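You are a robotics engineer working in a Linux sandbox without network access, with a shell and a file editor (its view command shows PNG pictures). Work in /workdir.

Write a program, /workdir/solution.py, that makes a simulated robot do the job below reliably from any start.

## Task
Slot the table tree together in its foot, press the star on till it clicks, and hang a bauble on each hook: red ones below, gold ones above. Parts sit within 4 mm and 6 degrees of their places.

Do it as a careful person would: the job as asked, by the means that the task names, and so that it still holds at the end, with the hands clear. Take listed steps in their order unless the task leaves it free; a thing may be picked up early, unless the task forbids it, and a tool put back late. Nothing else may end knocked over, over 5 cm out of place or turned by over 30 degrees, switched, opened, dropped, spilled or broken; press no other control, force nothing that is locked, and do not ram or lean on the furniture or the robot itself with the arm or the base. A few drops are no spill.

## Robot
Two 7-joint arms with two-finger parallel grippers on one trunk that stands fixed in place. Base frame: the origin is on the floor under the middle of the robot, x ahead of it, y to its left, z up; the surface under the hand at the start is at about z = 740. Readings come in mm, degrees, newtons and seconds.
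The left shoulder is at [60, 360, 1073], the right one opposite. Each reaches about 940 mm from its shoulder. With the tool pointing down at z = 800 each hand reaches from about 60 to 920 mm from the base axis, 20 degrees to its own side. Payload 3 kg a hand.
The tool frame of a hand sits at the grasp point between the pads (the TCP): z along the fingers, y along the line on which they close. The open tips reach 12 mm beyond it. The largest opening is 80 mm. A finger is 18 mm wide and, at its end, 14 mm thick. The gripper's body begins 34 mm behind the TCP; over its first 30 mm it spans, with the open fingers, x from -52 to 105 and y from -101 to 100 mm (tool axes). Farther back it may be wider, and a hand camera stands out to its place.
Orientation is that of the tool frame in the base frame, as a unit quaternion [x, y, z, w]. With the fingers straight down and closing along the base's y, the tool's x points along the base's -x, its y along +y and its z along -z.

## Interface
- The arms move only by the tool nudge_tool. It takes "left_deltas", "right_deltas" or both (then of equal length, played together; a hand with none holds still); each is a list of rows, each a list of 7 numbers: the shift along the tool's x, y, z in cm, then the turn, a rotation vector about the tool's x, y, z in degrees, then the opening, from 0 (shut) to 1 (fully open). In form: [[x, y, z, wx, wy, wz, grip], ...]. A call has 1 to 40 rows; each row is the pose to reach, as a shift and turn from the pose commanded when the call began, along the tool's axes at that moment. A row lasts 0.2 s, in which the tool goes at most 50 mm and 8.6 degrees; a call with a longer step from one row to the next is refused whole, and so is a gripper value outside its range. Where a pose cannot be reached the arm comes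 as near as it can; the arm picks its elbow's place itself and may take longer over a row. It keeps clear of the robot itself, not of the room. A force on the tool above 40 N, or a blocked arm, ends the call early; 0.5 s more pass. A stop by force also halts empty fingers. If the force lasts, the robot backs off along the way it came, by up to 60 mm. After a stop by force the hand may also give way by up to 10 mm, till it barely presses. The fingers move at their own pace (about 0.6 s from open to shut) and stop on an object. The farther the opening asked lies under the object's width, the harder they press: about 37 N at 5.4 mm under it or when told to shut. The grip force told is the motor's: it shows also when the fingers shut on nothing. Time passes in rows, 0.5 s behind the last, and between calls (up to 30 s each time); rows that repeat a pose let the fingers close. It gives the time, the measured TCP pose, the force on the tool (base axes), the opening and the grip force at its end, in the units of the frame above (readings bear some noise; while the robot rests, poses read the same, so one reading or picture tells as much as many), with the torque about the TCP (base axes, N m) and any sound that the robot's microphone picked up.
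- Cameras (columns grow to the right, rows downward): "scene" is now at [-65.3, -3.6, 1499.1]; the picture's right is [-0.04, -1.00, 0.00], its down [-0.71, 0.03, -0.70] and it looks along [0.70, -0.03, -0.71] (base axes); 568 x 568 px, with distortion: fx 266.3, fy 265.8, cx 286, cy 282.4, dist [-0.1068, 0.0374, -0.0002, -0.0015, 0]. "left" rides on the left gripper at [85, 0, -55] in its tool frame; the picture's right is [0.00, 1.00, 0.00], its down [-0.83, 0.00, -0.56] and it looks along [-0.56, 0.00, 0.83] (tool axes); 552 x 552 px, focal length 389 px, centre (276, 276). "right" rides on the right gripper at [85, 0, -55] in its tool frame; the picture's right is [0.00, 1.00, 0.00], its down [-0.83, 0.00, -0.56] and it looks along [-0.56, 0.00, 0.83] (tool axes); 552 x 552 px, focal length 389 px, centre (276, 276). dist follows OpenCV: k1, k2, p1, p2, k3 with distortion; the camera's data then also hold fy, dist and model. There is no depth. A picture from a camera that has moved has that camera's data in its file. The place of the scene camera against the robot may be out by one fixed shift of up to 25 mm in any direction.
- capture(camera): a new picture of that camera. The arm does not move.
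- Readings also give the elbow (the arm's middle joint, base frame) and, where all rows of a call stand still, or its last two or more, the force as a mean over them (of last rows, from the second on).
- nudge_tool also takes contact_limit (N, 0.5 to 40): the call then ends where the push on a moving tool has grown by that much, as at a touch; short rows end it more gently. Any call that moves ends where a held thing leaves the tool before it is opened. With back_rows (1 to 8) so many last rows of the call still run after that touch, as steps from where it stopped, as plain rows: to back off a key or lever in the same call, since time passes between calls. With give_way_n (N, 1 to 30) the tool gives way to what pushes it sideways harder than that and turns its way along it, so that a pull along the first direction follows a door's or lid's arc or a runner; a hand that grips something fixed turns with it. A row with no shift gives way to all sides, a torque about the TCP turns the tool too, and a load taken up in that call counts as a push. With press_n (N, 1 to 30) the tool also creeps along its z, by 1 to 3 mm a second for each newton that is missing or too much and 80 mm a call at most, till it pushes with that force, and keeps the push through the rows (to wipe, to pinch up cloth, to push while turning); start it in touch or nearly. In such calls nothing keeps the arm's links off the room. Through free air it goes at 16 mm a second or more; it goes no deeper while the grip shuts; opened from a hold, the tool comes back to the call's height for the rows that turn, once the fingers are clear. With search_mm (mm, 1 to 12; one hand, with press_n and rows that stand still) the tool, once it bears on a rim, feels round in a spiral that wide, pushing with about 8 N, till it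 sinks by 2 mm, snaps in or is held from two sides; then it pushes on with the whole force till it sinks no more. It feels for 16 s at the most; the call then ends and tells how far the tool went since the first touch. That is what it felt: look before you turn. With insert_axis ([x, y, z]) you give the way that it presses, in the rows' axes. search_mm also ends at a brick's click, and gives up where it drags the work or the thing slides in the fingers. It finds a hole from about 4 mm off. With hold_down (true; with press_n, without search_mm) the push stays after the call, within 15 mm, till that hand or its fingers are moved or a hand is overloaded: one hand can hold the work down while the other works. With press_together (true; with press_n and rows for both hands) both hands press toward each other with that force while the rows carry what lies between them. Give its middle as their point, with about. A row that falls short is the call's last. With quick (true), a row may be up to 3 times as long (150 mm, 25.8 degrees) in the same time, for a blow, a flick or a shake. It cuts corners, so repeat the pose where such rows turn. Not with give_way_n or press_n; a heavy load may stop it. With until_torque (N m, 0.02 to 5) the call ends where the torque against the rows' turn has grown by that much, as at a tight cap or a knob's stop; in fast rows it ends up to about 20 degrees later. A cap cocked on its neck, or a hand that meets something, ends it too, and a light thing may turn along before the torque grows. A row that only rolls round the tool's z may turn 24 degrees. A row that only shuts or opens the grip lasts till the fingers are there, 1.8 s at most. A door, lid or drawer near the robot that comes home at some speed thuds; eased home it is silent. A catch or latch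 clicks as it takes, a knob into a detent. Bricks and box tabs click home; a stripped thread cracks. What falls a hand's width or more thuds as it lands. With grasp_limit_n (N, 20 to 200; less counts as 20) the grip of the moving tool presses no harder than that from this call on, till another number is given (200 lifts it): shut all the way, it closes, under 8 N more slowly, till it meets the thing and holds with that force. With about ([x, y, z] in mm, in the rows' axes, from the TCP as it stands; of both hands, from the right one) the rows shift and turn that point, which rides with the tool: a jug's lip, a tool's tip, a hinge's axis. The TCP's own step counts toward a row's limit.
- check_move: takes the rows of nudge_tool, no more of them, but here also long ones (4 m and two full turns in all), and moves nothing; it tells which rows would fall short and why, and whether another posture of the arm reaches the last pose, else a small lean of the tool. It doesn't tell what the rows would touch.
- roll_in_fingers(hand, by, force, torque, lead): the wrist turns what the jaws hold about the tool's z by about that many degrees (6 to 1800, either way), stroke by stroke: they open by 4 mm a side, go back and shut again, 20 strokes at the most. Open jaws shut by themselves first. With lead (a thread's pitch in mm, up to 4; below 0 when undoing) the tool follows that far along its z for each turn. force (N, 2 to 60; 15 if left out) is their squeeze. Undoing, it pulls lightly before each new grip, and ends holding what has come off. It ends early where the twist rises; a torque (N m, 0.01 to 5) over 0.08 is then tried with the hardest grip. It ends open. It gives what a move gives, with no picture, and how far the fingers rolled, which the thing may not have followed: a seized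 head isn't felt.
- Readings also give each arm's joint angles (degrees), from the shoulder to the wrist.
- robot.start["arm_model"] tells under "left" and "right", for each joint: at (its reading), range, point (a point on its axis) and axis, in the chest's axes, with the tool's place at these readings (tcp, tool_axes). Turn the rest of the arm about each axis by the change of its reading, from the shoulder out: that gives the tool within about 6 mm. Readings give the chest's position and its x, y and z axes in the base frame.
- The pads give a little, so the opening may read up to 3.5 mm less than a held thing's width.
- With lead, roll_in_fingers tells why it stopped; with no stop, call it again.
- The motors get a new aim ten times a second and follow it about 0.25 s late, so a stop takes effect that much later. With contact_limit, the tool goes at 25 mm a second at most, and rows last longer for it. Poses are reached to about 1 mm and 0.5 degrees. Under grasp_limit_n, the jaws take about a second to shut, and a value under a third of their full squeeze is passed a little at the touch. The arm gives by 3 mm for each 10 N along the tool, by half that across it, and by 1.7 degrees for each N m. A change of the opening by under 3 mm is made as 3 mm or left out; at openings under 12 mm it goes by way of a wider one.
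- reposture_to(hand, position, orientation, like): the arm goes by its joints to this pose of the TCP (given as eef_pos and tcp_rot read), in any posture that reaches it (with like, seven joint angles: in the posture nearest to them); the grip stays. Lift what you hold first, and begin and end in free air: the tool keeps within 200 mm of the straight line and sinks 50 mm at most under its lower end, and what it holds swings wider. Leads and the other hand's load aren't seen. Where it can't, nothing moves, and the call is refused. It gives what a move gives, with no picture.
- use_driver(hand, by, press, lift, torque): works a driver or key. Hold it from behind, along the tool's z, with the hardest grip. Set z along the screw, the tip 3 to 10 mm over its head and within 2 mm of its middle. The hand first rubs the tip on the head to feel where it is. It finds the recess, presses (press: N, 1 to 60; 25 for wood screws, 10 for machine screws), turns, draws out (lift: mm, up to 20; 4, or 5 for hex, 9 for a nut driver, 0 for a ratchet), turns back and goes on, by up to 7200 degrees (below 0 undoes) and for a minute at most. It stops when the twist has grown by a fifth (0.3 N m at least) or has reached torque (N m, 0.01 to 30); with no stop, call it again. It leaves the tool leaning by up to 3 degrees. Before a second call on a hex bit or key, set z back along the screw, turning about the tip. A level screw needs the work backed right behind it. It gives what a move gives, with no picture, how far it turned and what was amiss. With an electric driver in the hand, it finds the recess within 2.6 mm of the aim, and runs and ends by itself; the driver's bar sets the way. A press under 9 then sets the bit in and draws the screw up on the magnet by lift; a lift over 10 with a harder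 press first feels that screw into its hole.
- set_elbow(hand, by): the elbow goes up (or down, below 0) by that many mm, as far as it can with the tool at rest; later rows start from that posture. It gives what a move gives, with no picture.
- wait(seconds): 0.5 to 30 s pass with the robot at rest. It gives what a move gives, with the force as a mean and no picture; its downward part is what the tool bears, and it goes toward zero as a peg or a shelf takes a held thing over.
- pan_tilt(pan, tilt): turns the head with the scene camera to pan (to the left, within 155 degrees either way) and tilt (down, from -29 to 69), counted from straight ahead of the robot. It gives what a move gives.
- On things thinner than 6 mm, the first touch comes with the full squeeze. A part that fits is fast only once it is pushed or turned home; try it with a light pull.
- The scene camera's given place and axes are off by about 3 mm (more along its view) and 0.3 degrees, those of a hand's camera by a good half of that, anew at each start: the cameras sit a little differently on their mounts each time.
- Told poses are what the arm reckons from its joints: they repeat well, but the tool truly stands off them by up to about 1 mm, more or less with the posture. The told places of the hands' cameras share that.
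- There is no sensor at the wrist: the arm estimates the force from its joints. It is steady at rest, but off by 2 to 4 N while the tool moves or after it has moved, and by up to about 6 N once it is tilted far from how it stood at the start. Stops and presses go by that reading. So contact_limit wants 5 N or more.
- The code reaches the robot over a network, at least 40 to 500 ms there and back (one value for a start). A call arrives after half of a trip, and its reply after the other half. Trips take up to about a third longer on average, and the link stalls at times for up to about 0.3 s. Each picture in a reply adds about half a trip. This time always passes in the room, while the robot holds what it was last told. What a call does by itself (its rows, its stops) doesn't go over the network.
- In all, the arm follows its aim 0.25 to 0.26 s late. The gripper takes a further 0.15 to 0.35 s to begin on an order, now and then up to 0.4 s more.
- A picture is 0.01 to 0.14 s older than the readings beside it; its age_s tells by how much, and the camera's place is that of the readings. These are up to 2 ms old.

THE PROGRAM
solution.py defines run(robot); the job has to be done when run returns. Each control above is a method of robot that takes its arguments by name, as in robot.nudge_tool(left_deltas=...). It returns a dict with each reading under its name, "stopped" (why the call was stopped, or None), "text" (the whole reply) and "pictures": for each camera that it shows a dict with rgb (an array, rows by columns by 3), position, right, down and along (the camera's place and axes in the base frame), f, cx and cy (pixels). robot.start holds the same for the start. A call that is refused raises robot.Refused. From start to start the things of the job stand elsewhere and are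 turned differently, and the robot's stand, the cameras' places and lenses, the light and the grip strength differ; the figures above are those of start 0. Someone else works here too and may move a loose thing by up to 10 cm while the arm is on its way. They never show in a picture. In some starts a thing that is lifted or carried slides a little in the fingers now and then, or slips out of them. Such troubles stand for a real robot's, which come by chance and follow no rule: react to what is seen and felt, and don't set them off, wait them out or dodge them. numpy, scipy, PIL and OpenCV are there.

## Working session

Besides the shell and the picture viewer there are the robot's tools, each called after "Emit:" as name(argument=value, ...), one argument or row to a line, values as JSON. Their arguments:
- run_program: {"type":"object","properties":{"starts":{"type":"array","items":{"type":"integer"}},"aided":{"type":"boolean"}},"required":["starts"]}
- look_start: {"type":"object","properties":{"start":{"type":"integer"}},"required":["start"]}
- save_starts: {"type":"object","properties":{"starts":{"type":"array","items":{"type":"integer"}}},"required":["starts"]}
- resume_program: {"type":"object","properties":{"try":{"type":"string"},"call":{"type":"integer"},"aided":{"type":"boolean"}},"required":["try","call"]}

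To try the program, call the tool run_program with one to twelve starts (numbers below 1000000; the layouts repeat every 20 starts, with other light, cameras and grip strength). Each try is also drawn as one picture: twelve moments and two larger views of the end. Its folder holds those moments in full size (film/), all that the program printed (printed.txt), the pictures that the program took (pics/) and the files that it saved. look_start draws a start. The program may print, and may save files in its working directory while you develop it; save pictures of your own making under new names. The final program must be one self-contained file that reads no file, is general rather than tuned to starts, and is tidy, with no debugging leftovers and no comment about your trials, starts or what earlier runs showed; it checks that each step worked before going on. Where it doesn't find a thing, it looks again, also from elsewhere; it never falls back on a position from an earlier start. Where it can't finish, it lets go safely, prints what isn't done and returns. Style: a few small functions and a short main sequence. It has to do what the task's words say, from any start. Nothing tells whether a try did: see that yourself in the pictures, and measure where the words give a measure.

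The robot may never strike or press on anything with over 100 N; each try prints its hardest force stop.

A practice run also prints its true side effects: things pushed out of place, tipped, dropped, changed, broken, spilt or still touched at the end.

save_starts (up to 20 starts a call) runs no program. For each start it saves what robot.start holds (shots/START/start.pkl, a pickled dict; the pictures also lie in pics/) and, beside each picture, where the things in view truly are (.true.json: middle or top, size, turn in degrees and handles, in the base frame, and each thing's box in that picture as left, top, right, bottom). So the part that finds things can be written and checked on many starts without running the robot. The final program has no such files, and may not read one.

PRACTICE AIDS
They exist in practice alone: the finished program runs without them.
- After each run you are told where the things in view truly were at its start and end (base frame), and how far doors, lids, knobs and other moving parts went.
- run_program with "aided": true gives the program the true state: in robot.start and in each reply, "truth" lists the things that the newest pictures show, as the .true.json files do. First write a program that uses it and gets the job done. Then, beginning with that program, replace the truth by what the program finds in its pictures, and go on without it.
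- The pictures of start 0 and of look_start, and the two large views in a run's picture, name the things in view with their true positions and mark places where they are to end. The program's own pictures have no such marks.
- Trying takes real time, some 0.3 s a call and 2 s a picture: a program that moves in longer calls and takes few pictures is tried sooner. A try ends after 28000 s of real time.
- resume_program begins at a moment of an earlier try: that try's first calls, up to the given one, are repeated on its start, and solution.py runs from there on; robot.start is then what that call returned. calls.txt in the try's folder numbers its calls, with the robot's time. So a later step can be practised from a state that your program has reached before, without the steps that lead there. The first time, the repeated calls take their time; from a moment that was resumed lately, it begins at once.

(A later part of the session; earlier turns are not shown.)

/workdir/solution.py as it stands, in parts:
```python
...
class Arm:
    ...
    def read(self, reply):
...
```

```bash
cd /workdir && cat src/e_tree.py src/f_star.py
```

```text
# ---------------------------------------------------------------- slotting the halves together

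def crown_grasp(lean, back=0):
    """Grasp on the faces of a half's crown, beside its middle, where the other half leaves room for the fingers."""
    return tool((17 + lean / 13, 0, 181 - lean / 5), 180, lean) @ pose(-back * Z)


CROWN_GRASPS = [crown_grasp(lean) for lean in (30, 45, 15)]
DRAG_GRASPS = [(tool((0, -6.5, 52), 90, 50), 80, 44), (crown_grasp(45, 6), 32, 5), (crown_grasp(30, 4), 32, 5)]
RACK_OUTLINE = np.array([(x, y, 0) for x in np.linspace(-105, 105, 11) for y in np.linspace(-85, 85, 9)]
                        + [(-16, -170, 0)])


def crown_slack(arm, half_pose):
    return max(arm.slack(half_pose @ grasp) for grasp in CROWN_GRASPS)


def rack_goal(arm, half, rack, home, foot):
    """The pose nearest to its home, clear of the foot, at which the rack has this half well within reach."""
    def gap(T):
        return np.linalg.norm(carry(inverse(foot) @ T, RACK_OUTLINE)[:, :2], axis=1).min() - FOOT_HALF * np.sqrt(2)

    back = arm.facing(home) + 180
    moves = itertools.product(range(0, 200, 8), range(-20, 21, 10), range(-60, 61, 10))
    for far, turn, way in sorted(moves, key=lambda move: max(move[0], 1.7 * abs(move[1])) + 0.1 * move[0]):
        goal = shifted(home, far * heading(back + way)) @ pose(turn=turn * Z)
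        if (crown_slack(arm, goal @ IN_RACK[half]) > 24
                and min(map(gap, between(rack, [goal], 10, 5))) > min(12, gap(rack) - 1)):
            return goal
    raise Trouble('there is no room to slide the rack within reach')


def slide_rack(arm, handle, goal):
    """Slides the rack to a goal by the two-hook half, which stands in it at the pose handle."""
    for grasp, opening, width in DRAG_GRASPS:
        start, end = handle @ grasp, goal @ IN_RACK[TWO] @ grasp
        if arm.can_reach(start @ pose(-45 * Z), start, end):
            arm.take(handle, model(TWO), grasp, opening, width, then=[end], entry=-45 * start[:3, 2])
            try:
                return arm.move(shifted(end, (start[2, 3] - end[2, 3]) * Z), step=8, turn=2.5)
            finally:
                arm.let_go(opening)
    raise Trouble('the rack is out of reach')


def bring_within_reach(job, half):
    """Slides the rack, if need be, so that the half can be taken and the rack is left near its home."""
    for _ in range(3):
        poses = find_in_rack(job.left, IN_RACK if half is FOUR else {TWO: pose()}, job.near['rack'], job.foot)
        now = poses[TWO] @ inverse(IN_RACK[TWO])
        now = upright(place_of(now), yaw_of(now))
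        job.rack, job.near['rack'] = now, [place_of(poses[TWO])]
        home = now if job.rack_home is None else job.rack_home
        far, angle = apart(home, now)
        if crown_slack(job.left, poses[half]) > 12 and (half is FOUR or (far < 44 and angle < 26)):
            return poses[half]
        job.rack_home, goal = home, rack_goal(job.left, half, now, home, job.foot)
        slide_rack(job.left, poses[TWO], goal)
        job.near['rack'] = [place_of(goal)]
    raise Trouble('the rack does not follow the hand')


def take_half(job, half):
    """Lifts a half out of the rack by its crown."""
    arm, found, seat = job.left, bring_within_reach(job, half), job.foot @ IN_FOOT[half]
    if half is FOUR:
        found = found @ pose(turn=180 * round(wrap(225 - yaw_of(found)) / 180) * Z)
    for grasp in CROWN_GRASPS:
        start = found @ grasp
        if arm.slack(seat @ grasp) > 8 and arm.can_reach(start, shifted(start, 25 * Z)):
            arm.take(found, model(half), grasp, 32, 5)
            arm.move(shifted(arm.pose, 25 * Z), step=6)
            return arm.move(arm.within_reach(shifted(arm.pose, 135 * Z + 45 * found[:3, 0])), step=25)
    raise Trouble('the half is out of reach')


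def inspect_half(job, half):
    """Holds the half up short of the foot, where the other hand's camera sees how it lies in the fingers."""
    left, right, held = job.left, job.right, job.left.held
    left.travel(tool(place_of(job.foot) + 130 * heading(150) + 400 * Z, -30, 15), step=25, turn=6)
    view = right.look_at(carry(left.pose @ held, 100 * Z), 340, 60, 5)
    right.park()
    seen, share, _ = fit([view], model(half), left.pose @ held, (4, 3, 4, 0.5, 4, 0.5), 10)
    require(share > 0.45, 'the half is not in the hand')
    pinch, slip = place_of(inverse(held)), inverse(left.pose @ held) @ seen
    slide = (carry(slip, pinch) - pinch) * (1, 0, 1)
    left.held = held @ pose(pinch + slide * (np.abs(slide) > 3.5), turn_of(slip) * Y) @ pose(-pinch)
    return left.held


def lower_half(arm, held, seat, rims):
    """Lowers the held half to its seat and lets it go. At the height of each rim it feels for the way in."""
    def sinks(goal, rim):
        require(not arm.push(shifted(goal, (rim + 7) * Z) @ inverse(held), step=5, stay=1, contact_limit=15),
                'the half jams')
        there = shifted(arm.pose, place_of(goal) - place_of(arm.pose @ held) + rim * Z)
        touched = arm.push(shifted(there, 5 * Z), shifted(there, -19 * Z), step=1.5, contact_limit=7)
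        height = (inverse(seat) @ arm.pose @ held)[2, 3]
        require(arm.held is not None and (touched or height > -3), 'the half has not met the foot')
        return height < rim - 9

    for rim in rims:
        misses = [0 * X, Y, -Y, 2 * X, -2 * X, 2 * Y, -2 * Y, 4 * X, -4 * X]
        require(any(sinks(seat @ pose(miss), rim) for miss in misses), 'the half does not find its slot')
    arm.let_go(32)


def stand_four(job):
    """Stands the four-hook half in the foot."""
    arm = job.left
    if arm.held is None:
        take_half(job, FOUR)
    held = inspect_half(job, FOUR)
    foot, share, _ = fit([arm.look()], FOOT_MODEL, job.foot, (3, 3, 0, 0, 0, 2), 4)
    if share < 0.6 or apart(foot, job.foot)[0] > 2.5 or apart(foot, job.foot)[1] > 2:
        job.set_foot(find_foot(arm, [place_of(job.foot)]))
    arm.travel(shifted(job.foot, 60 * Z) @ inverse(held), then=[job.foot @ inverse(held)], step=25, turn=6)
    lower_half(arm, held, job.foot, [FOOT_DEPTH])
    job.tree = {FOUR: job.foot}


def slot_two(job):
    """Slides the two-hook half down over the four-hook half and into the foot."""
    arm = job.left
    if arm.held is None:
        job.tree = find_tree(arm, job.tree)
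        take_half(job, TWO)
    held = inspect_half(job, TWO)
    view = arm.look()
    tree, share = fit_halves([view], job.tree)
    if share < 0.45:
        tree, share = fit_halves([view], spot_tree(view, job.tree) or job.tree)
    require(share > 0.45, 'the four-hook half does not show')
    if apart(tree[FOUR], job.tree[FOUR])[0] > 4:
        job.tree = tree
    four = job.tree[FOUR]
    job.foot = upright((*carry(four, 100 * Z)[:2], four[2, 3]), yaw_of(four))
    seat = job.foot @ IN_FOOT[TWO]
    arm.travel(shifted(seat, (TREE_TOP + 25) * Z) @ inverse(held), then=[seat @ inverse(held)], step=25, turn=6)
    lower_half(arm, held, seat, [TREE_TOP, TREE_TOP / 2, FOOT_DEPTH])
    job.tree[TWO] = seat
    arm.untwist()
    arm.park()


# ---------------------------------------------------------------- pressing the star on

STAR_GRASP = tool(36 * Z, 0, 20)
FREE_SPOTS = np.array([(x, y, 0) for y in (60, 30, 80) for x in (40, -40, 70, -70)])


def take_star(job):
    """Lifts the star by its faces. If it lies, it is first stood on a free part of the board."""
    arm, near = job.right, [place_of(job.board) + 20 * Z]
    for _ in range(3):
        star = find_star(arm, near)
        star = star @ pose(turn=180 * round(wrap(45 - yaw_of(star)) / 180) * Z)
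        for T in (star, star @ pose(turn=180 * Z)):
            if arm.fits(job.relief(), T @ STAR_GRASP, 32):
                arm.take(T, model(STAR, SOCKET), STAR_GRASP, 32, 8)
                return arm.lift()
        goals = [upright(spot, yaw) for spot in carry(job.board, FREE_SPOTS) for yaw in range(0, 360, 30)]
        plans = [(grasp, goals) for grasp in edge_grasps(job.relief(), star, 41.4, 45.6)]
        stand_up(arm, job.relief(), star, model(STAR, SOCKET), 45.6, plans)
    raise Trouble('the star does not stay standing')


def sight_peg(view, tree, star):
    """Where the tree's top lies from the star's socket in this view: true across the view, rough along it."""
    across = np.cross(Z, place_of(star) - place_of(view.pose))
    half = max(tree, key=lambda half: abs(across @ tree[half][:3, 0]))
    covers = [(other, T) for other, T in tree.items() if other is not half] + [(STAR, star)]
    seen, share, _ = fit([view], model(half), tree[half], (3, 3, 3, 0, 0, 0), 6, covers, FOOT_Z + 130)
    socket, socket_share, _ = fit([view], model(SOCKET), star, (3, 3, 3, 0, 0, 0), 5)
    require(min(share, socket_share) > 0.4, 'the star is not over the peg')
    return carry(seen, TREE_TOP * Z) - place_of(socket)


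def line_up_star(job, top):
    """Sights the held star over the peg with both cameras. Gives the way from its socket to the tree's top."""
    right, left, held = job.right, job.left, job.right.held
    for hover in (30, 20, 20, 20):
        right.move(shifted(top, (hover + 4) * Z) @ inverse(held), shifted(top, hover * Z) @ inverse(held), stay=1)
        own = right.look(at_load=True)
        side = left.look_at(place_of(top) + 20 * Z, 270, yaw_of(top) - 65, 15) if hover == 30 else left.look()
        star, share, _ = fit([side], model(STAR, SOCKET), right.pose @ held, (4, 3, 4, 0, 5, 0), 8)
        require(share > 0.3, 'the star is not in the hand')
        tilt = turn_of(inverse(right.pose @ held) @ star)[1]
        rays = [place_of(top) - place_of(view.pose) for view in (own, side)]
        a, b = (unit(np.cross(Z, ray)) for ray in rays)
        c = unit(np.cross(rays[1], b))
        own_way, side_way = sight_peg(own, job.tree, right.pose @ held), sight_peg(side, job.tree, star)
        way = np.linalg.solve([a, b, c], [a @ own_way, b @ side_way, c @ side_way])
        print('way', way, tilt)
        if hover == 20 and np.hypot(*way[:2]) < 1.2 and abs(tilt) < 2:
            return way
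        star = right.pose @ held @ pose(turn=tilt * (abs(tilt) > 1.5) * Y)
        held = right.held = inverse(right.pose) @ shifted(star, place_of(top) - way - place_of(star))
    raise Trouble('the star does not line up with the peg')


def press_star(job):
    """Sets the star on the peg and presses it till it clicks."""
    arm = job.right
    job.tree = find_tree(arm, job.tree)
    if arm.held is None:
        take_star(job)
    top = upright(carry(job.tree[TWO], TREE_TOP * Z), arm.facing(job.foot) - 40)
    arm.travel(shifted(top, 34 * Z) @ inverse(arm.held), then=[top @ inverse(arm.held)])
    arm.heard, held = '', arm.held
    for _ in range(4):
        way = line_up_star(job, top)
        seat = shifted(arm.pose, way)
        arm.push(shifted(seat, 16 * Z), shifted(seat, -2 * Z), step=1.5, contact_limit=6)
        require(arm.held is not None, 'the star has left the hand')
        print('star depth', arm.pose[2, 3] - seat[2, 3])
        if arm.pose[2, 3] - seat[2, 3] < 7:
            break
    else:
        raise Trouble('the star does not find the peg')
    down = (-arm.pose[2, :3]).tolist()
    for force in (15, 23, 30, 35):
        if 'snap' not in arm.heard:
            arm.push(arm.pose, stay=8, press_n=force, insert_axis=down)
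    arm.push(arm.pose, stay=8, press_n=2, insert_axis=down)
    require('snap' in arm.heard, 'the star does not click')
    job.star = inverse(job.tree[TWO]) @ top
    arm.let_go(32)
    job.left.park()
```

```bash
cd /workdir && cat src/g_baubles.py src/h_main.py dev/main.py dev/log.py build.py
```

```text
# ---------------------------------------------------------------- hanging the baubles

RING_GRASP = tool(BALL_DROP * Z, 0, 40) @ pose(-6 * Z)
SIDES = {'far': (FOUR, 180), 'left': (TWO, 0), 'near': (FOUR, 0)}


def side_pose(tree, side):
    """The frame of the half that bears this side's hooks, with x toward them."""
    half, turn = SIDES[side]
    return tree[half] @ pose(turn=turn * Z)


def on_hook(side, colour, out=0, up=0):
    """The pose of a bauble that hangs in its notch, or so far out from there and above."""
    return side @ pose(NOTCH[colour] + (out, 0, up + 0.4 - RING_HOLE - BALL_DROP), 180 * Z)


def loose_baubles(job, colour):
    """The baubles on the board or near it, and if none of them has this colour, those where one turns up."""
    def spot(view):
        return next((place_of(T) for kind, T in spot_baubles([view], job.hanging()) if kind == colour), None)

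    baubles = spot_baubles(two_views(job.right, place_of(job.board), 320), job.hanging())
    if colour not in dict(baubles):
        place, _ = seek(job.right, spot, [], colour + ' bauble')
        baubles.append((colour, pose(place)))
    return baubles


def turn_tree(job, angle):
    """Turns the tree in its foot by the star, as far toward this angle as the wrist allows."""
    arm, star = job.right, job.tree[TWO] @ job.star
    star = upright(place_of(star), yaw_of(star))
    for stroke, lean in itertools.product((angle, angle / 2, angle / 4), (0, 15, 30)):
        grasps = [tool(38 * Z, flip, lean) for flip in (0, 180)]
        grasp = min(grasps, key=lambda grasp: abs(wrap(arm.roll(star @ grasp) + stroke / 2)))
        arc = [star @ pose(turn=a * Z) @ grasp for a in np.linspace(0, stroke, 2 + int(abs(stroke) / 5))]
        if arm.can_reach(*arc):
            arm.take(star, model(STAR, SOCKET), grasp, 32, 8, then=arc)
            start = arm.pose
            try:
                return arm.move(*arc[1:])
            finally:
                done = bearing(arm.pose[:3, 1]) - bearing(start[:3, 1])
                job.tree = {half: turned(T, done, place_of(star)) for half, T in job.tree.items()}
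                arm.let_go(32)
    raise Trouble('the star is out of reach')


def bring_round(job, side):
    """Turns the tree till the hand gets at this side's hooks, clear of the wall and of the loose baubles."""
    def room(T):
        hands = [on_hook(T, colour, out) @ RING_GRASP for colour in NOTCH for out in (0, 20, 40)]
        return min(min(relief.room(H, 32), wall_gap(H), job.right.slack(H) - 10) for H in hands)

    ahead, relief = job.right.facing(job.tree[FOUR]) + 180, Relief(job.low_things())
    for _ in range(4):
        now = side_pose(job.tree, side)
        if abs(wrap(yaw_of(now) - ahead)) < 45 and room(now) > 3:
            return
        liked = job.foot_yaw if side == 'near' else ahead
        ways = [ahead + turn for turn in range(-40, 41, 5)]
        way = min(ways, key=lambda way: (-min(room(upright(place_of(now), way)), 12), abs(wrap(way - liked))))
        turn_tree(job, wrap(way - yaw_of(now) - 60) + 60)
        job.tree = find_tree(job.right, job.tree)
    raise Trouble('the tree does not come round')


def ring_toward_hand(job, bauble):
    """The bauble's pose with the side of its ring toward the hand that the hand gets at, if there is one."""
    T = bauble @ pose(turn=180 * round(wrap(30 - yaw_of(bauble)) / 180) * Z)
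    sides = [T, T @ pose(turn=180 * Z)] if tilt_of(T) > 15 else [T]
    return next((T for T in sides if job.right.fits(job.relief(bauble), T @ RING_GRASP, 34)), None)


def stand_bauble(job, colour, bauble):
    """Takes a bauble by its ball and sets it in a free seat, as nearly upright as the hand can."""
    def grip(place, yaw, lean):
        return tool(place, yaw, lean) @ pose(-6 * Z)

    def tilt(yaw, lean, end):
        return tilt_of(grip(place_of(bauble), 0, end) @ inverse(grip(place_of(bauble), yaw, lean)) @ bauble)

    def plan(yaw, lean, end):
        grasp = inverse(bauble) @ grip(place_of(bauble), yaw, lean)
        return grasp, (grip(seat, way, end) @ inverse(grasp) for seat in seats for way in range(0, 360, 30))

    relief, leans = job.relief(bauble), range(-40, 21, 10)
    seats = carry(job.board, np.vstack(list(SEATS.values())) + (SEAT_HEIGHT + 2) * Z)
    seats = [seat for seat in seats if relief.below(seat + 20 * CORNERS * (1, 1, 0)) > 0]
    moves = sorted(itertools.product(range(0, 360, 15), leans, leans),
                   key=lambda move: tilt(*move) + 0.2 * np.linalg.norm(move[1:]))
    stand_up(job.right, relief, bauble, bauble_model(colour), 2 * BALL_RADIUS, itertools.starmap(plan, moves))


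def take_bauble(job, side, colour):
    """Brings this side of the tree round, and lifts the bauble of this colour that the hand gets at best."""
    arm = job.right
    for _ in range(5):
        job.loose = loose_baubles(job, colour)
        bring_round(job, side)
        chosen = min((T for kind, T in job.loose if kind == colour),
                     key=lambda T: (ring_toward_hand(job, T) is None, tilt_of(T) > 15, place_of(T) @ heading(30)))
        height = LOW_Z if apart(chosen, job.board)[0] < 100 else None
        seen = [T for kind, T in spot_baubles(two_views(arm, carry(chosen, 8 * Z), 180, height), job.hanging())
                if kind == colour and apart(T, chosen)[0] < 25]
        require(seen, 'the bauble is no longer where it was seen')
        bauble = ring_toward_hand(job, seen[0])
        if bauble is not None:
            arm.take(bauble, bauble_model(colour), RING_GRASP, 34, 20, height)
            job.loose = [(kind, T) for kind, T in job.loose if T is not chosen]
            return arm.lift()
        stand_bauble(job, colour, seen[0])
    raise Trouble('the bauble does not stay standing')


def sight_hook(job, side, colour):
    """Looks how the held bauble lies in the fingers, and whether the tree still stands where it did."""
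    arm, view = job.right, job.right.look(at_load=True)
    require(arm.held is not None, 'the bauble has left the hand')
    seen, share, _ = fit([view], bauble_model(colour), arm.pose @ arm.held, (1, 1, 3, 3, 3, 0), 5)
    require(share > 0.25, 'the bauble does not show in the hand')
    print('inhand', show(inverse(arm.pose @ arm.held) @ seen))
    arm.held = inverse(arm.pose) @ seen
    view.hide_thing(arm.load, seen)
    along, across = (FOUR, TWO) if SIDES[side][0] is FOUR else (TWO, FOUR)
    half, share, _ = fit([view], model(across), job.tree[across], (2, 2, 2, 0, 0, 0), 5,
                         [(along, job.tree[along])], FOOT_Z + 18)
    print('across', show(inverse(job.tree[across]) @ half), share)
    return share > 0.3 and apart(half, job.tree[across])[0] < 3.5


def thread_bauble(job, side, colour):
    """Passes the held bauble's ring over the tip of its hook, lowers it into the notch and lets it go."""
    def grip(out, up):
        return on_hook(side_pose(job.tree, side), colour, out, up) @ inverse(arm.held)

    arm = job.right
    out, _, up = NOTCH['gold'] + (55, 0, 15) - NOTCH[colour]
    arm.travel(grip(out, up), LOW_Z, then=[grip(18, 6.5), grip(0, 6.5), grip(0, 0), grip(70, 30)])
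    require(sight_hook(job, side, colour), 'the tree has moved')
    arm.move(grip(18, 6.5), step=10)
    arm.move(grip(0, 6.5), step=4, stay=1)
    arm.move(grip(0, 0.5), step=2, stay=1)
    arm.let_go(32, away=70 * side_pose(job.tree, side)[:3, 0] + 30 * Z)


def hang_bauble(job, side, colour):
    """Hangs a bauble of this colour on its hook on this side of the tree."""
    arm = job.right
    job.tree = find_tree(arm, job.tree)
    if arm.held is None:
        take_bauble(job, side, colour)
    thread_bauble(job, side, colour)
    place = on_hook(side_pose(job.tree, side), colour)
    seen, share, _ = fit([arm.look()], bauble_model(colour), place, (1.5, 2, 3, 3, 3, 3), 5)
    print('hung', show(inverse(place) @ seen), share)
    require(share > 0.25, 'the bauble does not hang on its hook')
    job.hung.append((side, colour))


# ---------------------------------------------------------------- the job

TRIES = 4


class Job:
    """The two arms and what is known of the things on the table."""

    def __init__(self, robot):
        self.robot, self.left, self.right = robot, Arm(robot, 'left', self.relief), Arm(robot, 'right', self.relief)
        self.foot = self.foot_yaw = self.rack = self.rack_home = self.board = self.star = None
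        self.near, self.tree, self.loose, self.hung = {}, {}, [], []

    def hanging(self):
        return [(colour, on_hook(side_pose(self.tree, side), colour)) for side, colour in self.hung]

    def low_things(self, but=None):
        """Sets of points round the foot, the rack, the board and the loose baubles but the one at this pose."""
        blocks = [(self.tree.get(FOUR, self.foot), FOOT_BLOCK), (self.rack, RACK_BLOCK), (self.board, BOARD_BLOCK)]
        things = [carry(upright(place_of(T), yaw_of(T)), block) for T, block in blocks if T is not None]
        return things + [points for colour, T in self.loose if but is None or apart(T, but)[0] > 20
                         for points in bulk_of(bauble_model(colour), T)]

    def relief(self, but=None):
        tree = [(model(half), T) for half, T in self.tree.items()]
        tree += [(bauble_model(colour), T) for colour, T in self.hanging()]
        if self.star is not None:
            tree.append((model(STAR), self.tree[TWO] @ self.star))
        return Relief(self.low_things(but) + [points for thing in tree for points in bulk_of(*thing)])

    def set_foot(self, foot):
        """Takes the slot for the four-hook half that lies most nearly along the wall, with x toward the robot."""
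        self.foot_yaw = 225 + wrap(yaw_of(foot) - 225, 90)
        self.foot = upright(place_of(foot), self.foot_yaw)


def survey(job):
    """Sees roughly where things are, and calibrates both hand cameras on the foot."""
    clear_hands(job)
    scene = View(job.robot.capture(camera='scene')['pictures']['scene'])
    foot, _ = spot_foot(scene)
    greens = sorted(blobs(scene, 'green', RACK_Z + 105), key=lambda blob: -blob[1])
    reds = [p for p, area in blobs(scene, 'red', BALL_Z) if area < 1500 and p @ WALL < WALL_LIMIT[1][0]]
    job.near = {'foot': [] if foot is None else [place_of(foot)], 'rack': [p - 105 * Z for p, _ in greens[:1]],
                'board': [np.median(reds, axis=0)] if reds else []}
    job.near['foot'] = [place_of(find_foot(job.right, job.near['foot']))]
    job.board, job.loose = find_board(job.right, job.near['board'])
    job.right.park()
    job.set_foot(find_foot(job.left, job.near['foot']))


def draw_back(job):
    """Takes both hands out of the work after a step has gone wrong."""
    reply = job.robot.wait(seconds=1)
    busy = [arm for arm in (job.left, job.right) if not arm.parked()]
    for arm in busy:
        arm.read(reply)
        if arm.held is None:
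            arm.jaws(max(arm.opening, 34))
            arm.push(arm.pose @ pose(-30 * Z), step=15)
        arm.park()
    for arm in busy:
        arm.untwist()
        arm.park()


def succeeds(job, step, *details):
    """Carries out a step, afresh each time that it goes wrong. Tells whether it worked."""
    for attempt in range(TRIES):
        try:
            if attempt:
                draw_back(job)
            step(job, *details)
            return True
        except (Trouble, job.robot.Refused) as trouble:
            print(f'{step.__name__}: {trouble}')
    return False


def clear_hands(job):
    for arm in (job.left, job.right):
        if arm.held is not None:
            arm.set_down(arm.source)
        arm.park()


def run(robot):
    job = Job(robot)
    steps = [('find the foot', survey), ('stand the four-hook half in the foot', stand_four),
             ('slot the two-hook half in', slot_two), ('press the star on', press_star)]
    steps += [(f'hang a {colour} bauble on the {side} side', hang_bauble, side, colour)
              for side in SIDES for colour in NOTCH]
    while steps and succeeds(job, *steps[0][1:]):
        steps.pop(0)
    succeeds(job, clear_hands)
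    print('Not done: ' + ', '.join(step[0] for step in steps) + '.' if steps else 'The tree is done.')
_run, _succeeds = run, succeeds
import builtins, time, pickle
_log = open('log.txt', 'w')
NAMES = {FOUR: 'four', TWO: 'two'}
def print(*a):
    builtins.print(*a, file=_log, flush=True)
    t = ' '.join(map(str, a))
    if t.split(':')[0] in ('survey', 'stand_four', 'slot_two', 'press_star', 'hang_bauble', 'clear_hands', 'check_tree', 'Not done', 'DROP') or t.startswith('The tree'): builtins.print(t[:110])
def save(job):
    d = {k: v for k, v in job.__dict__.items() if k not in ('robot', 'left', 'right')}
    for k in ('tree', 'racked'):
        if k in d: d[k] = {NAMES[h]: T for h, T in d[k].items()}
    d['mounts'] = (job.left.mount, job.right.mount)
    pickle.dump(d, open(f'state{job.robot.n}.pkl', 'wb'))
def restore(job, path):
    d = pickle.load(open(path, 'rb'))
    job.left.mount, job.right.mount = d.pop('mounts')
    for k in ('tree', 'racked'):
        if d.get(k) is not None: d[k] = {FOUR if h in ('four', True) else TWO: T for h, T in d[k].items()}
    job.__dict__.update({k: v for k, v in d.items() if v is not None})
    for arm in (job.left, job.right): arm.opening = 80 if arm.width > 60 else 34
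def succeeds(job, step, *d):
    print(f'== {step.__name__} {d} call {job.robot.n} t {job.robot.t}')
    save(job); job.robot.step = step.__name__
    return _succeeds(job, step, *d)
def run(robot):
    robot = Spy(robot); robot.verbose = True
    _run(robot)
np.set_printoptions(precision=1, suppress=True, linewidth=200)
def show(T):
    return f'{place_of(T)} yaw {yaw_of(T):.1f} tilt {turn_of(inverse(upright((0,0,0),yaw_of(T)))@T)[:2]}'
class Spy:
    def __init__(s, robot):
        s.r, s.start, s.Refused, s.n, s.truth, s.verbose = robot, robot.start, robot.Refused, 0, {}, True
        s.note(robot.start)
    def note(s, r):
        s.t = r.get('time_s', getattr(s, '__dict__').get('t', 0))
        for t in r.get('truth') or []: s.truth[t['name']] = t
    def __getattr__(s, name):
        f = getattr(s.r, name)
        def call(**kw):
            r = f(**kw); s.n += 1; s.note(r)
            if name == 'nudge_tool':
                d = 'left' if 'left_deltas' in kw else 'right'
                w = r[d + '_gripper_width']; o = s.__dict__.setdefault('grip', {})
                if kw[d + '_deltas'][-1][6] == 0 and d not in o: o[d] = (r['time_s'], r[d + '_eef_pos']); print(f'  #{s.n} GRIP {d} w={w} t={r["time_s"]} p={r[d + "_eef_pos"]}')
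                if kw[d + '_deltas'][-1][6] > 0: o.pop(d, 0)
            if name == 'nudge_tool':
                d = 'left' if 'left_deltas' in kw else 'right'
                o = {k: v for k, v in kw.items() if 'deltas' not in k}
                extra = [l for l in r['text'].split('\n') if not l.startswith(('left', 'right', 'time_s', 'chest', 'head'))]
                if s.verbose or o or r['stopped'] or 'heard' in r['text']:
                    print(f"  #{s.n} t={r['time_s']} {d[0]} {len(kw[d+'_deltas'])} {o or ''} p={r[d+'_eef_pos']} F={r[d+'_force']} w={r[d+'_gripper_width']} q={[round(q) for q in r[d+'_joint angles']]} {' | '.join(extra)[:330]}")
            elif name == 'check_move' and 'every row is in reach' not in r['text']:
                print(f'  #{s.n} check', r['text'][:200].replace('\n', ' '))
            elif name == 'reposture_to': print(f'  #{s.n} reposture', kw['hand'], r['time_s'], r[kw['hand'] + '_joint angles'], r['stopped'])
            elif name == 'capture' and s.verbose: print(f'  #{s.n} capture', kw)
            return r
        return call
_init = View.__init__
def _keep(self, picture, mount=None):
    _init(self, picture, mount); self.rgb = np.asarray(picture['rgb'])
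View.__init__ = _keep
def overlay(views, shapes, T, covers, floor, name):
    out = []
    for v in views:
        pts, nrm, edge = trace(v, shapes, T, 0.5, covers, floor)
        allp = np.concatenate([v.project(carry(T @ l, list(sh.edges(carry(inverse(T @ l), place_of(v.pose))))[0])).reshape(-1, 2) for sh, l in shapes] + [v.project(place_of(T))[None]])
        lo, hi = np.maximum(allp.min(0) - 25, 0).astype(int), np.minimum(allp.max(0) + 25, 551).astype(int)
        if min(hi - lo) < 5: continue
        k = min(6, 480 / max(hi - lo)); im = v.rgb.copy(); im[v.blind > 0] //= 2
        im = cv2.resize(np.ascontiguousarray(im[lo[1]:hi[1], lo[0]:hi[0], ::-1]), None, fx=k, fy=k, interpolation=cv2.INTER_CUBIC)
        px = v.project(carry(T, pts))
        for p, m in zip(px, np.sum(px * nrm, 1) - edge):
            cv2.circle(im, tuple(int(c) for c in ((p - lo + 0.5) * k - 0.5).round()), 1, (255, 255, 0) if abs(m) < 1.2 else (255, 0, 255), -1)
        pad = np.zeros((484, im.shape[1] + 4, 3), np.uint8); pad[:im.shape[0], :im.shape[1]] = im[:484]; out.append(pad)
    if out: cv2.imwrite(name + '.jpg', np.hstack(out), [1, 88])
_fit, _count, _quiet, _shares = fit, [0], [0], []
def fit(views, shapes, guess, spread, reach, covers=(), floor=TABLE_Z, **kw):
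    T, share, mount = _fit(views, shapes, guess, spread, reach, covers, floor, **kw)
    if _quiet[0]: return T, share, mount
    _count[0] += 1
    import sys
    print(f'  fit{_count[0]} {sys._getframe(1).f_code.co_name} {shapes[0][0].colour} n={len(views)} share={share:.2f} {show(T)}' + (f' mount {place_of(mount)} {turn_of(mount).round(2).tolist()}' if kw else ''))
    if share < 0.6: overlay(views, shapes, T, covers, floor, f'fit{_count[0]}')
    return T, share, mount
def lit(T): return f'pose({place_of(T).round(2).tolist()}, {turn_of(T).round(3).tolist()})'
def _hush(f, tell):
    def g(*a, **k):
        _quiet[0] += 1
        try: r = f(*a, **k)
        finally: _quiet[0] -= 1
        print('  ' + f.__name__, tell(r)); return r
    return g
fit_halves = _hush(fit_halves, lambda r: f'{r[1]:.2f} ' + ' '.join(('four ' if h is FOUR else 'two ') + show(T) for h, T in r[0].items()))
spot_baubles = _hush(spot_baubles, lambda r: ' '.join(f'{c[0]}{place_of(T).round()}y{yaw_of(T):.0f}t{tilt_of(T):.0f}' for c, T in r))
spot_anyhow = _hush(spot_anyhow, lambda r: f'{r[1]:.2f} {show(r[0])}')
import sys,glob
src=''.join(open(f).read() for f in sorted(glob.glob('/workdir/src/*.py')))
for f in sys.argv[1:]: src+='\n'+open(f).read()
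open('/workdir/solution.py','w').write(src.rstrip()+'\n')
```

```bash
cd /workdir && python build.py dev/log.py dev/main.py && python -c "import ast;ast.parse(open('solution.py').read())" && cat dev/lg.sh dev/t8.py dev/off.py dev/v1.py
```

```text
#!/bin/bash
# compact log: lg.sh run_folder from_pattern
sed -n "/${2:-==}/,\$p" /workdir/runs/$1/log.txt | grep -v "sight_peg\|spot_baub\|GRIP\|capture" | awk '!/^  #[0-9]+ t=/ || /stopped|heard|limit/' | cut -c1-${3:-170}
def run(robot):
    robot = Spy(robot); robot.verbose = False
    job = Job(robot)
    for arm, s in ((job.right, 1), (job.left, -1)):
      for yaw, lean, p in ((66, 40, (540, -73, 850)), (30, 60, (560, -100, 860)), (-20, 60, (560, -100, 860)), (-150, -65, (500, -100, 860)), (120, -65, (500, -100, 860)), (30, 75, (500, -100, 860))):
        T = tool(np.multiply(p, (1, s, 1)), yaw * s, lean)
        arm.push(*arm.route(T)); arm.park()
        arm.go_toward(arm.unbent); a = np.round(arm.joints)
        for _ in range(2): arm.read(robot.set_elbow(hand=arm.side, by=400))
        print(a, np.round(arm.joints), robot.t)
        arm.untwist(); arm.park()
# offline helpers
import sys,glob,json; sys.path.insert(0,'/workdir/dev')
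from geo import load
from lay import layout
exec(''.join(open(f).read() for f in sorted(glob.glob('/workdir/src/*.py'))))
exec(open('/workdir/dev/log.py').read())
import os; os.chdir('/workdir/pics')
exec(open('/workdir/dev/off.py').read())
import pickle, time
_quiet[0] = 1
def views_of(run, nums, side='right'):
    st = pickle.load(open(sorted(glob.glob(f'/workdir/runs/{run}/state*.pkl'), key=lambda f: len(f))[-1], 'rb'))
    return [View(load(f'/workdir/runs/{run}/pics/{n:03d}_{side}.png'), st['mounts'][side == 'right']) for n in nums]
def crop(views, shapes, T, r=40, n=130):
    out = []
    for v in views:
        c = v.project(place_of(T)); k = n / (2 * r * v.scale(place_of(T)))
        M = np.float32([[k, 0, n / 2 - k * c[0]], [0, k, n / 2 - k * c[1]]])
        im = cv2.warpAffine(np.ascontiguousarray(v.rgb[..., ::-1]), M, (n, n), flags=cv2.INTER_CUBIC)
        for sh, l in shapes:
            for p in v.project(carry(T @ l, list(sh.edges(carry(inverse(T @ l), place_of(v.pose))))[0])).reshape(-1, 2):
                q = (M @ np.append(p, 1)).round().astype(int)
                if 0 <= min(q) and max(q) < n: im[q[1], q[0]] = (255, 255, 0)
        out.append(im)
    return np.hstack(out)
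def sheet_of(tiles, cols, name='tmp.png'):
    tiles = tiles + [tiles[0] * 0] * (-len(tiles) % cols)
    cv2.imwrite('/workdir/pics/' + name, np.vstack([np.hstack(tiles[i:i + cols]) for i in range(0, len(tiles), cols)]))
```

Emit:
run_program(
  starts=[30,33,38],
)

```text
start 30: the program ran to its end; ended at 669 s after 414 calls; force stops 0; side effects: none; picture: runs/038_start30/film.png
truly, at the start (base frame, mm): tree foot middle [728.0, -25.0, 750.0], turned -120.0 degrees; four-hook tree half middle [843.0, 180.0, 844.0], turned -138.0 degrees; two-hook tree half middle [806.0, 254.0, 850.0], turned -138.0 degrees; hanging bauble middle [451.0, -23.0, 776.0], turned -142.0 degrees; hanging bauble middle [440.0, -107.0, 776.0], turned -142.0 degrees; hanging bauble middle [403.0, -59.0, 776.0], turned -142.0 degrees; hanging bauble middle [488.0, -70.0, 776.0], turned -142.0 degrees; hanging bauble middle [356.0, -96.0, 776.0], turned -142.0 degrees; hanging bauble middle [392.0, -143.0, 776.0], turned -142.0 degrees; tree star middle [477.0, -154.0, 785.0], turned 128.0 degrees; bauble board middle [440.0, -107.0, 751.0], turned -142.0 degrees; tree board middle [829.0, 220.0, 748.0], turned -138.0 degrees
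truly, at the end (base frame, mm): tree foot middle [729.0, -23.0, 750.0], turned -123.0 degrees; four-hook tree half middle [729.0, -23.0, 846.0], turned -123.0 degrees; two-hook tree half middle [720.0, -16.0, 852.0], turned 147.0 degrees; hanging bauble middle [687.0, -89.0, 795.0], turned -123.0 degrees; hanging bauble middle [666.0, 18.0, 795.0], turned 147.0 degrees; hanging bauble middle [676.0, 12.0, 855.0], turned 147.0 degrees; hanging bauble middle [696.0, -76.0, 856.0], turned -123.0 degrees; hanging bauble middle [771.0, 42.0, 795.0], turned 58.0 degrees; hanging bauble middle [762.0, 29.0, 855.0], turned 58.0 degrees; tree star middle [729.0, -22.0, 975.0], turned 74.0 degrees; bauble board middle [440.0, -107.0, 751.0], turned -142.0 degrees
The tree is done.

start 33: the program ran to its end; ended at 571 s after 414 calls; force stops 0; side effects: none; picture: runs/038_start33/film.png
truly, at the start (base frame, mm): tree foot middle [679.0, -4.0, 750.0], turned -113.0 degrees; four-hook tree half middle [840.0, 127.0, 844.0], turned -161.0 degrees; two-hook tree half middle [834.0, 210.0, 850.0], turned -161.0 degrees; hanging bauble middle [484.0, -48.0, 776.0], turned -115.0 degrees; hanging bauble middle [512.0, -127.0, 776.0], turned -115.0 degrees; hanging bauble middle [458.0, -102.0, 776.0], turned -115.0 degrees; hanging bauble middle [538.0, -73.0, 776.0], turned -115.0 degrees; hanging bauble middle [432.0, -156.0, 776.0], turned -115.0 degrees; hanging bauble middle [487.0, -182.0, 776.0], turned -115.0 degrees; tree star middle [567.0, -153.0, 785.0], turned 155.0 degrees; bauble board middle [512.0, -127.0, 751.0], turned -115.0 degrees; tree board middle [842.0, 170.0, 748.0], turned -161.0 degrees
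truly, at the end (base frame, mm): tree foot middle [682.0, -5.0, 750.0], turned -115.0 degrees; four-hook tree half middle [682.0, -5.0, 846.0], turned -115.0 degrees; two-hook tree half middle [672.0, 0.0, 852.0], turned 155.0 degrees; hanging bauble middle [651.0, -76.0, 796.0], turned -116.0 degrees; hanging bauble middle [611.0, 28.0, 795.0], turned 154.0 degrees; hanging bauble middle [625.0, 22.0, 855.0], turned 155.0 degrees; hanging bauble middle [657.0, -62.0, 856.0], turned -114.0 degrees; hanging bauble middle [714.0, 64.0, 795.0], turned 67.0 degrees; hanging bauble middle [709.0, 53.0, 855.0], turned 67.0 degrees; tree star middle [681.0, -5.0, 975.0], turned 76.0 degrees; bauble board middle [513.0, -128.0, 751.0], turned -115.0 degrees
The tree is done.

start 38: the program ran to its end; ended at 762 s after 519 calls; force stops 0; side effects: none; picture: runs/038_start38/film.png
truly, at the start (base frame, mm): tree foot middle [677.0, 27.0, 750.0], turned -146.0 degrees; four-hook tree half middle [910.0, 83.0, 844.0], turned -115.0 degrees; two-hook tree half middle [846.0, 136.0, 850.0], turned -115.0 degrees; hanging bauble middle [516.0, -99.0, 776.0], turned -145.0 degrees; hanging bauble middle [502.0, -182.0, 776.0], turned -145.0 degrees; hanging bauble middle [467.0, -133.0, 776.0], turned -145.0 degrees; hanging bauble middle [551.0, -147.0, 776.0], turned -145.0 degrees; hanging bauble middle [418.0, -168.0, 776.0], turned -145.0 degrees; hanging bauble middle [453.0, -217.0, 776.0], turned -145.0 degrees; tree star middle [537.0, -231.0, 785.0], turned 125.0 degrees; bauble board middle [502.0, -182.0, 751.0], turned -145.0 degrees; tree board middle [880.0, 115.0, 748.0], turned -115.0 degrees
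truly, at the end (base frame, mm): tree foot middle [680.0, 28.0, 750.0], turned -147.0 degrees; four-hook tree half middle [679.0, 27.0, 846.0], turned -147.0 degrees; two-hook tree half middle [673.0, 37.0, 852.0], turned 122.0 degrees; hanging bauble middle [638.0, 93.0, 795.0], turned 122.0 degrees; hanging bauble middle [616.0, -12.0, 795.0], turned 32.0 degrees; hanging bauble middle [646.0, 80.0, 855.0], turned 122.0 degrees; hanging bauble middle [627.0, -7.0, 856.0], turned -148.0 degrees; hanging bauble middle [744.0, 69.0, 795.0], turned 33.0 degrees; hanging bauble middle [733.0, 62.0, 855.0], turned 36.0 degrees; tree star middle [679.0, 28.0, 975.0], turned 80.0 degrees; bauble board middle [502.0, -182.0, 751.0], turned -145.0 degrees
hang_bauble: stopped in row 3 (right hand): the held thing left the tool; the commanded pose is now the measur
The tree is done.
```

```bash
cd /workdir && grep -n "==\|find_star\|spot_anyhow\|inhand\|hung\|way\|star depth\|hang_bauble:" runs/038_start38/log.txt | cut -c1-170; dev/lg.sh 038_start38 "== hang_bauble ('left', 'red" 190 | head -90
```

```text
1:== survey () call 0 t 0.0
33:== stand_four () call 40 t 48.4
89:== slot_two () call 91 t 133.0
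157:== press_star () call 159 t 241.9
165:  spot_anyhow 0.45 [ 442.9 -226.5  786.4] yaw -104.6 tilt [-143.2   12.8]
166:  spot_anyhow 0.35 [ 456.7 -133.7  777.6] yaw 144.6 tilt [137.6  10.8]
167:  spot_anyhow 0.48 [ 529.2 -232.4  764.7] yaw 78.1 tilt [102.5 -34.4]
168:  spot_anyhow 0.41 [ 535.6 -145.   774.5] yaw -74.7 tilt [-129.8   -8.4]
169:  spot_anyhow 0.39 [ 453.8 -225.1  759. ] yaw -170.9 tilt [9.9 8.4]
170:  spot_anyhow 0.36 [ 444.3 -141.9  806.8] yaw 173.9 tilt [162.2   4.6]
171:  spot_anyhow 0.65 [ 505.3 -236.9  797.7] yaw 72.6 tilt [109.2 -32.9]
172:  spot_anyhow 0.45 [ 549.2 -148.4  777.2] yaw -171.0 tilt [-16.6  48.5]
177:  spot_anyhow 0.65 [ 535.8 -231.2  757. ] yaw 36.0 tilt [0.5 0.9]
196:way [  1.   -0.4 -30.1] -0.548424627908179
205:way [ -0.5   0.5 -19.3] -1.03758711967947
207:star depth 1.896797505785571
213:== hang_bauble ('far', 'red') call 198 t 300.5
255:inhand [-0.4 -0.3  1.4] yaw -0.0 tilt [ 0.8 -1.2]
265:hung [ 0.7 -3.   0. ] yaw 0.2 tilt [-6.7 -0. ] 0.6730769230769231
266:== hang_bauble ('far', 'gold') call 248 t 378.2
293:inhand [0.  0.4 1.4] yaw -0.0 tilt [ 2.2 -1.2]
303:hung [ 0.7 -1.5 -0.5] yaw -0.1 tilt [-1.4  0.1] 0.6346153846153846
304:== hang_bauble ('left', 'red') call 282 t 424.1
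346:inhand [-0.   0.2 -0.1] yaw -0.0 tilt [ 2.1 -1. ]
350:hang_bauble: stopped in row 3 (right hand): the held thing left the tool; the commanded pose is now the measured one
383:inhand [ 0.3 -0.1  0.6] yaw 0.0 tilt [-0.5 -0.6]
393:hung [ 0.7 -0.5 -0.1] yaw -0.2 tilt [0.  0.3] 0.6634615384615384
394:== hang_bauble ('left', 'gold') call 373 t 552.5
421:inhand [ 0.4 -0.4 -0.2] yaw 0.0 tilt [-0.8 -0.3]
431:hung [ 0.6 -0.8 -0.3] yaw -0.1 tilt [-1.1  1. ] 0.7307692307692307
432:== hang_bauble ('near', 'red') call 407 t 597.0
496:inhand [-0.1 -0.5  0.1] yaw -0.0 tilt [ 0.9 -0.8]
506:hung [ 0.8  1.6 -0.3] yaw 0.2 tilt [1.4 1. ] 0.6923076923076923
507:== hang_bauble ('near', 'gold') call 483 t 714.2
534:inhand [ 0.1 -0.   0.5] yaw -0.0 tilt [ 0.1 -0.9]
544:hung [ 0.8 -1.6 -0.5] yaw -0.1 tilt [-4.3  0.1] 0.7019230769230769
545:== clear_hands () call 517 t 756.8
== hang_bauble ('left', 'red') call 282 t 424.1
  fit_halves 0.73 four [677.5  27.  746.4] yaw 25.5 tilt [ 0.  -0.1] two [677.5  26.6 746.4] yaw -64.2 tilt [ 0.1 -0. ]
  fit32 take gold n=1 share=0.39 [677.2  26.8 946.4] yaw 163.7 tilt [0. 0.]
  #300 t=448.0 r 9 {'contact_limit': 10} p=[677.2, 26.9, 984.4] F=[1.1, -0.6, 2.6] w=31.7 q=[-118, -45, 137, 76, 31, 70, -146] 
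  fit_halves 0.80 four [678.   28.2 746.4] yaw -62.1 tilt [ 0.1 -0.1] two [677.6  28.8 746.2] yaw -152.4 tilt [-0.1  0.1]
  fit33 take red n=1 share=0.64 [ 502.1 -182.2  766.4] yaw 35.4 tilt [0.3 0.1]
  #321 t=478.3 r 8 {'contact_limit': 10} p=[499.8, -184.8, 794.2] F=[0.8, -0.3, 1.3] w=34.2 q=[-88, -44, 120, 145, 141, 42, -120] 
  fit34 sight_hook red n=1 share=0.46 [574.8 -25.5 861.4] yaw 27.3 tilt [ 2.1 -1.2]
inhand [-0.   0.2 -0.1] yaw -0.0 tilt [ 2.1 -1. ]
  fit35 sight_hook green n=1 share=0.95 [677.4  27.7 746.1] yaw -62.1 tilt [ 0.1 -0.1]
across [ 0.1 -0.7 -0.2] yaw 0.0 tilt [0. 0.] 0.9477124183006536
  #327 t=485.7 r 8  p=[579.3, -24.0, 864.6] F=[1.9, 0.4, -0.5] w=0.0 q=[-89, -45, 128, 119, 120, 15, -83] heard: thud | stopped in row 3 (right hand): the held thing left the tool; the comma
hang_bauble: stopped in row 3 (right hand): the held thing left the tool; the commanded pose is now the measured one
  #337 reposture right 502.0 [8.3, -0.5, 29.9, 117.8, 0.4, 62.4, 18.3] None
  fit_halves 0.81 four [677.9  28.1 745.9] yaw -62.0 tilt [ 0.  -0.1] two [677.7  28.8 745.8] yaw -152.4 tilt [-0.1  0.1]
  fit36 take red n=1 share=0.65 [516.3 -98.7 766. ] yaw 34.8 tilt [0.4 0.2]
  #362 t=537.2 r 9 {'contact_limit': 10} p=[513.0, -100.9, 794.1] F=[0.7, 0.2, 1.2] w=34.6 q=[109, 67, -66, 138, 142, 46, -91] 
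  fit37 sight_hook red n=1 share=0.41 [573.2 -25.4 860.1] yaw 27.8 tilt [-0.3 -0.2]
inhand [ 0.3 -0.1  0.6] yaw 0.0 tilt [-0.5 -0.6]
  fit38 sight_hook green n=1 share=0.97 [677.7  27.5 746.3] yaw -62.0 tilt [ 0.  -0.1]
across [ 0.5 -0.5  0.3] yaw 0.0 tilt [ 0. -0.] 0.9726027397260274
  fit39 hang_bauble red n=1 share=0.66 [610.7  -6.9 785.2] yaw 27.4 tilt [0.1 0.2]
hung [ 0.7 -0.5 -0.1] yaw -0.2 tilt [0.  0.3] 0.6634615384615384
== hang_bauble ('left', 'gold') call 373 t 552.5
  fit_halves 0.78 four [678.3  28.3 746.3] yaw -62.4 tilt [ 0.1 -0.1] two [677.8  28.8 746.1] yaw -152.4 tilt [-0.1  0.1]
  fit40 take gold n=1 share=0.68 [ 467.  -133.5  766.5] yaw 35.2 tilt [-0.2 -0.4]
  #396 t=582.2 r 8 {'contact_limit': 10} p=[464.3, -135.4, 794.6] F=[1.5, -1.1, 1.8] w=33.9 q=[111, 56, -65, 147, 147, 44, -105] 
  fit41 sight_hook gold n=1 share=0.57 [574.  -26.1 860.9] yaw 27.8 tilt [-0.6 -0.7]
inhand [ 0.4 -0.4 -0.2] yaw 0.0 tilt [-0.8 -0.3]
  fit42 sight_hook green n=1 share=0.97 [677.8  27.7 746.2] yaw -62.4 tilt [ 0.1 -0.1]
across [ 0.2 -0.8 -0.1] yaw 0.0 tilt [-0. -0.] 0.9736842105263158
  fit43 hang_bauble gold n=1 share=0.73 [623.2  -0.8 845.2] yaw 27.5 tilt [-1.   0.9]
hung [ 0.6 -0.8 -0.3] yaw -0.1 tilt [-1.1  1. ] 0.7307692307692307
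== hang_bauble ('near', 'red') call 407 t 597.0
  fit_halves 0.71 four [678.1  28.1 746.3] yaw -62.1 tilt [ 0.1 -0.1] two [677.9  28.5 746.2] yaw -152.7 tilt [-0.1  0.1]
  fit44 take gold n=1 share=0.35 [677.7  28.1 946.2] yaw 75.2 tilt [0. 0.]
  #425 t=620.0 r 9 {'contact_limit': 10} p=[678.4, 27.9, 983.7] F=[0.8, -0.3, 1.8] w=32.3 q=[65, 49, -50, 75, 37, 73, -60] 
  fit_halves 0.84 four [679.4  27.4 746.1] yaw -147.1 tilt [0.  0.1] two [679.7  27.4 746.1] yaw 122.0 tilt [-0.2  0.2]
  fit45 take red n=1 share=0.42 [552.9 -46.6 753. ] yaw -128.6 tilt [-117.4  -30.7]
  #447 t=654.2 r 9 {'contact_limit': 10} p=[551.7, -48.3, 758.5] F=[-0.7, 1.7, -1.0] w=41.9 q=[63, 41, -26, 119, 84, 22, -94] 
  #453 t=667.9 r 16 {'contact_limit': 6} p=[452.4, -212.5, 771.7] F=[1.5, -0.7, 3.7] w=24.3 q=[76, 35, -41, 136, -14, 41, -42] 
  fit46 take red n=1 share=0.74 [ 453.1 -217.1  766.2] yaw -78.8 tilt [-26.6  56. ]
  #472 t=696.4 r 9 {'contact_limit': 10} p=[469.7, -232.1, 782.3] F=[-0.4, 0.4, 1.2] w=33.6 q=[141, -36, -132, 134, -20, 46, 82] 
  fit47 sight_hook red n=1 share=0.46 [580.4 -36.  859.8] yaw 33.2 tilt [ 1.  -1.1]
inhand [-0.1 -0.5  0.1] yaw -0.0 tilt [ 0.9 -0.8]
  fit48 sight_hook green n=1 share=0.94 [678.8  27.6 745.9] yaw 122.0 tilt [-0.2  0.2]
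across [ 0.6  0.7 -0.2] yaw 0.0 tilt [ 0. -0.] 0.944
  fit49 hang_bauble red n=1 share=0.69 [614.8 -12.4 785.2] yaw 33.1 tilt [1.4 0.9]
hung [ 0.8  1.6 -0.3] yaw 0.2 tilt [1.4 1. ] 0.6923076923076923
== hang_bauble ('near', 'gold') call 483 t 714.2
  fit_halves 0.83 four [678.6  27.5 746.1] yaw -147.1 tilt [0. 0.] two [679.   27.8 746.2] yaw 122.2 tilt [-0.2  0.1]
  fit50 take gold n=1 share=0.79 [ 550.7 -147.1  766. ] yaw 37.3 tilt [0.3 0.2]
  #506 t=742.4 r 8 {'contact_limit': 10} p=[547.3, -149.1, 794.2] F=[1.7, 1.4, 0.7] w=33.9 q=[120, -74, -116, 133, -137, 32, 64] 
  fit51 sight_hook gold n=1 share=0.54 [579.9 -35.9 861.4] yaw 32.8 tilt [ 0.4 -1.2]
inhand [ 0.1 -0.   0.5] yaw -0.0 tilt [ 0.1 -0.9]
  fit52 sight_hook green n=1 share=0.95 [678.6  28.  746.1] yaw 122.2 tilt [-0.2  0.1]
across [ 0.3  0.3 -0.2] yaw -0.0 tilt [0. 0.] 0.9453125
  fit53 hang_bauble gold n=1 share=0.70 [627.7  -7.3 845.2] yaw 32.8 tilt [-4.3  0.1]
hung [ 0.8 -1.6 -0.5] yaw -0.1 tilt [-4.3  0.1] 0.7019230769230769
== clear_hands () call 517 t 756.8
The tree is done.
```

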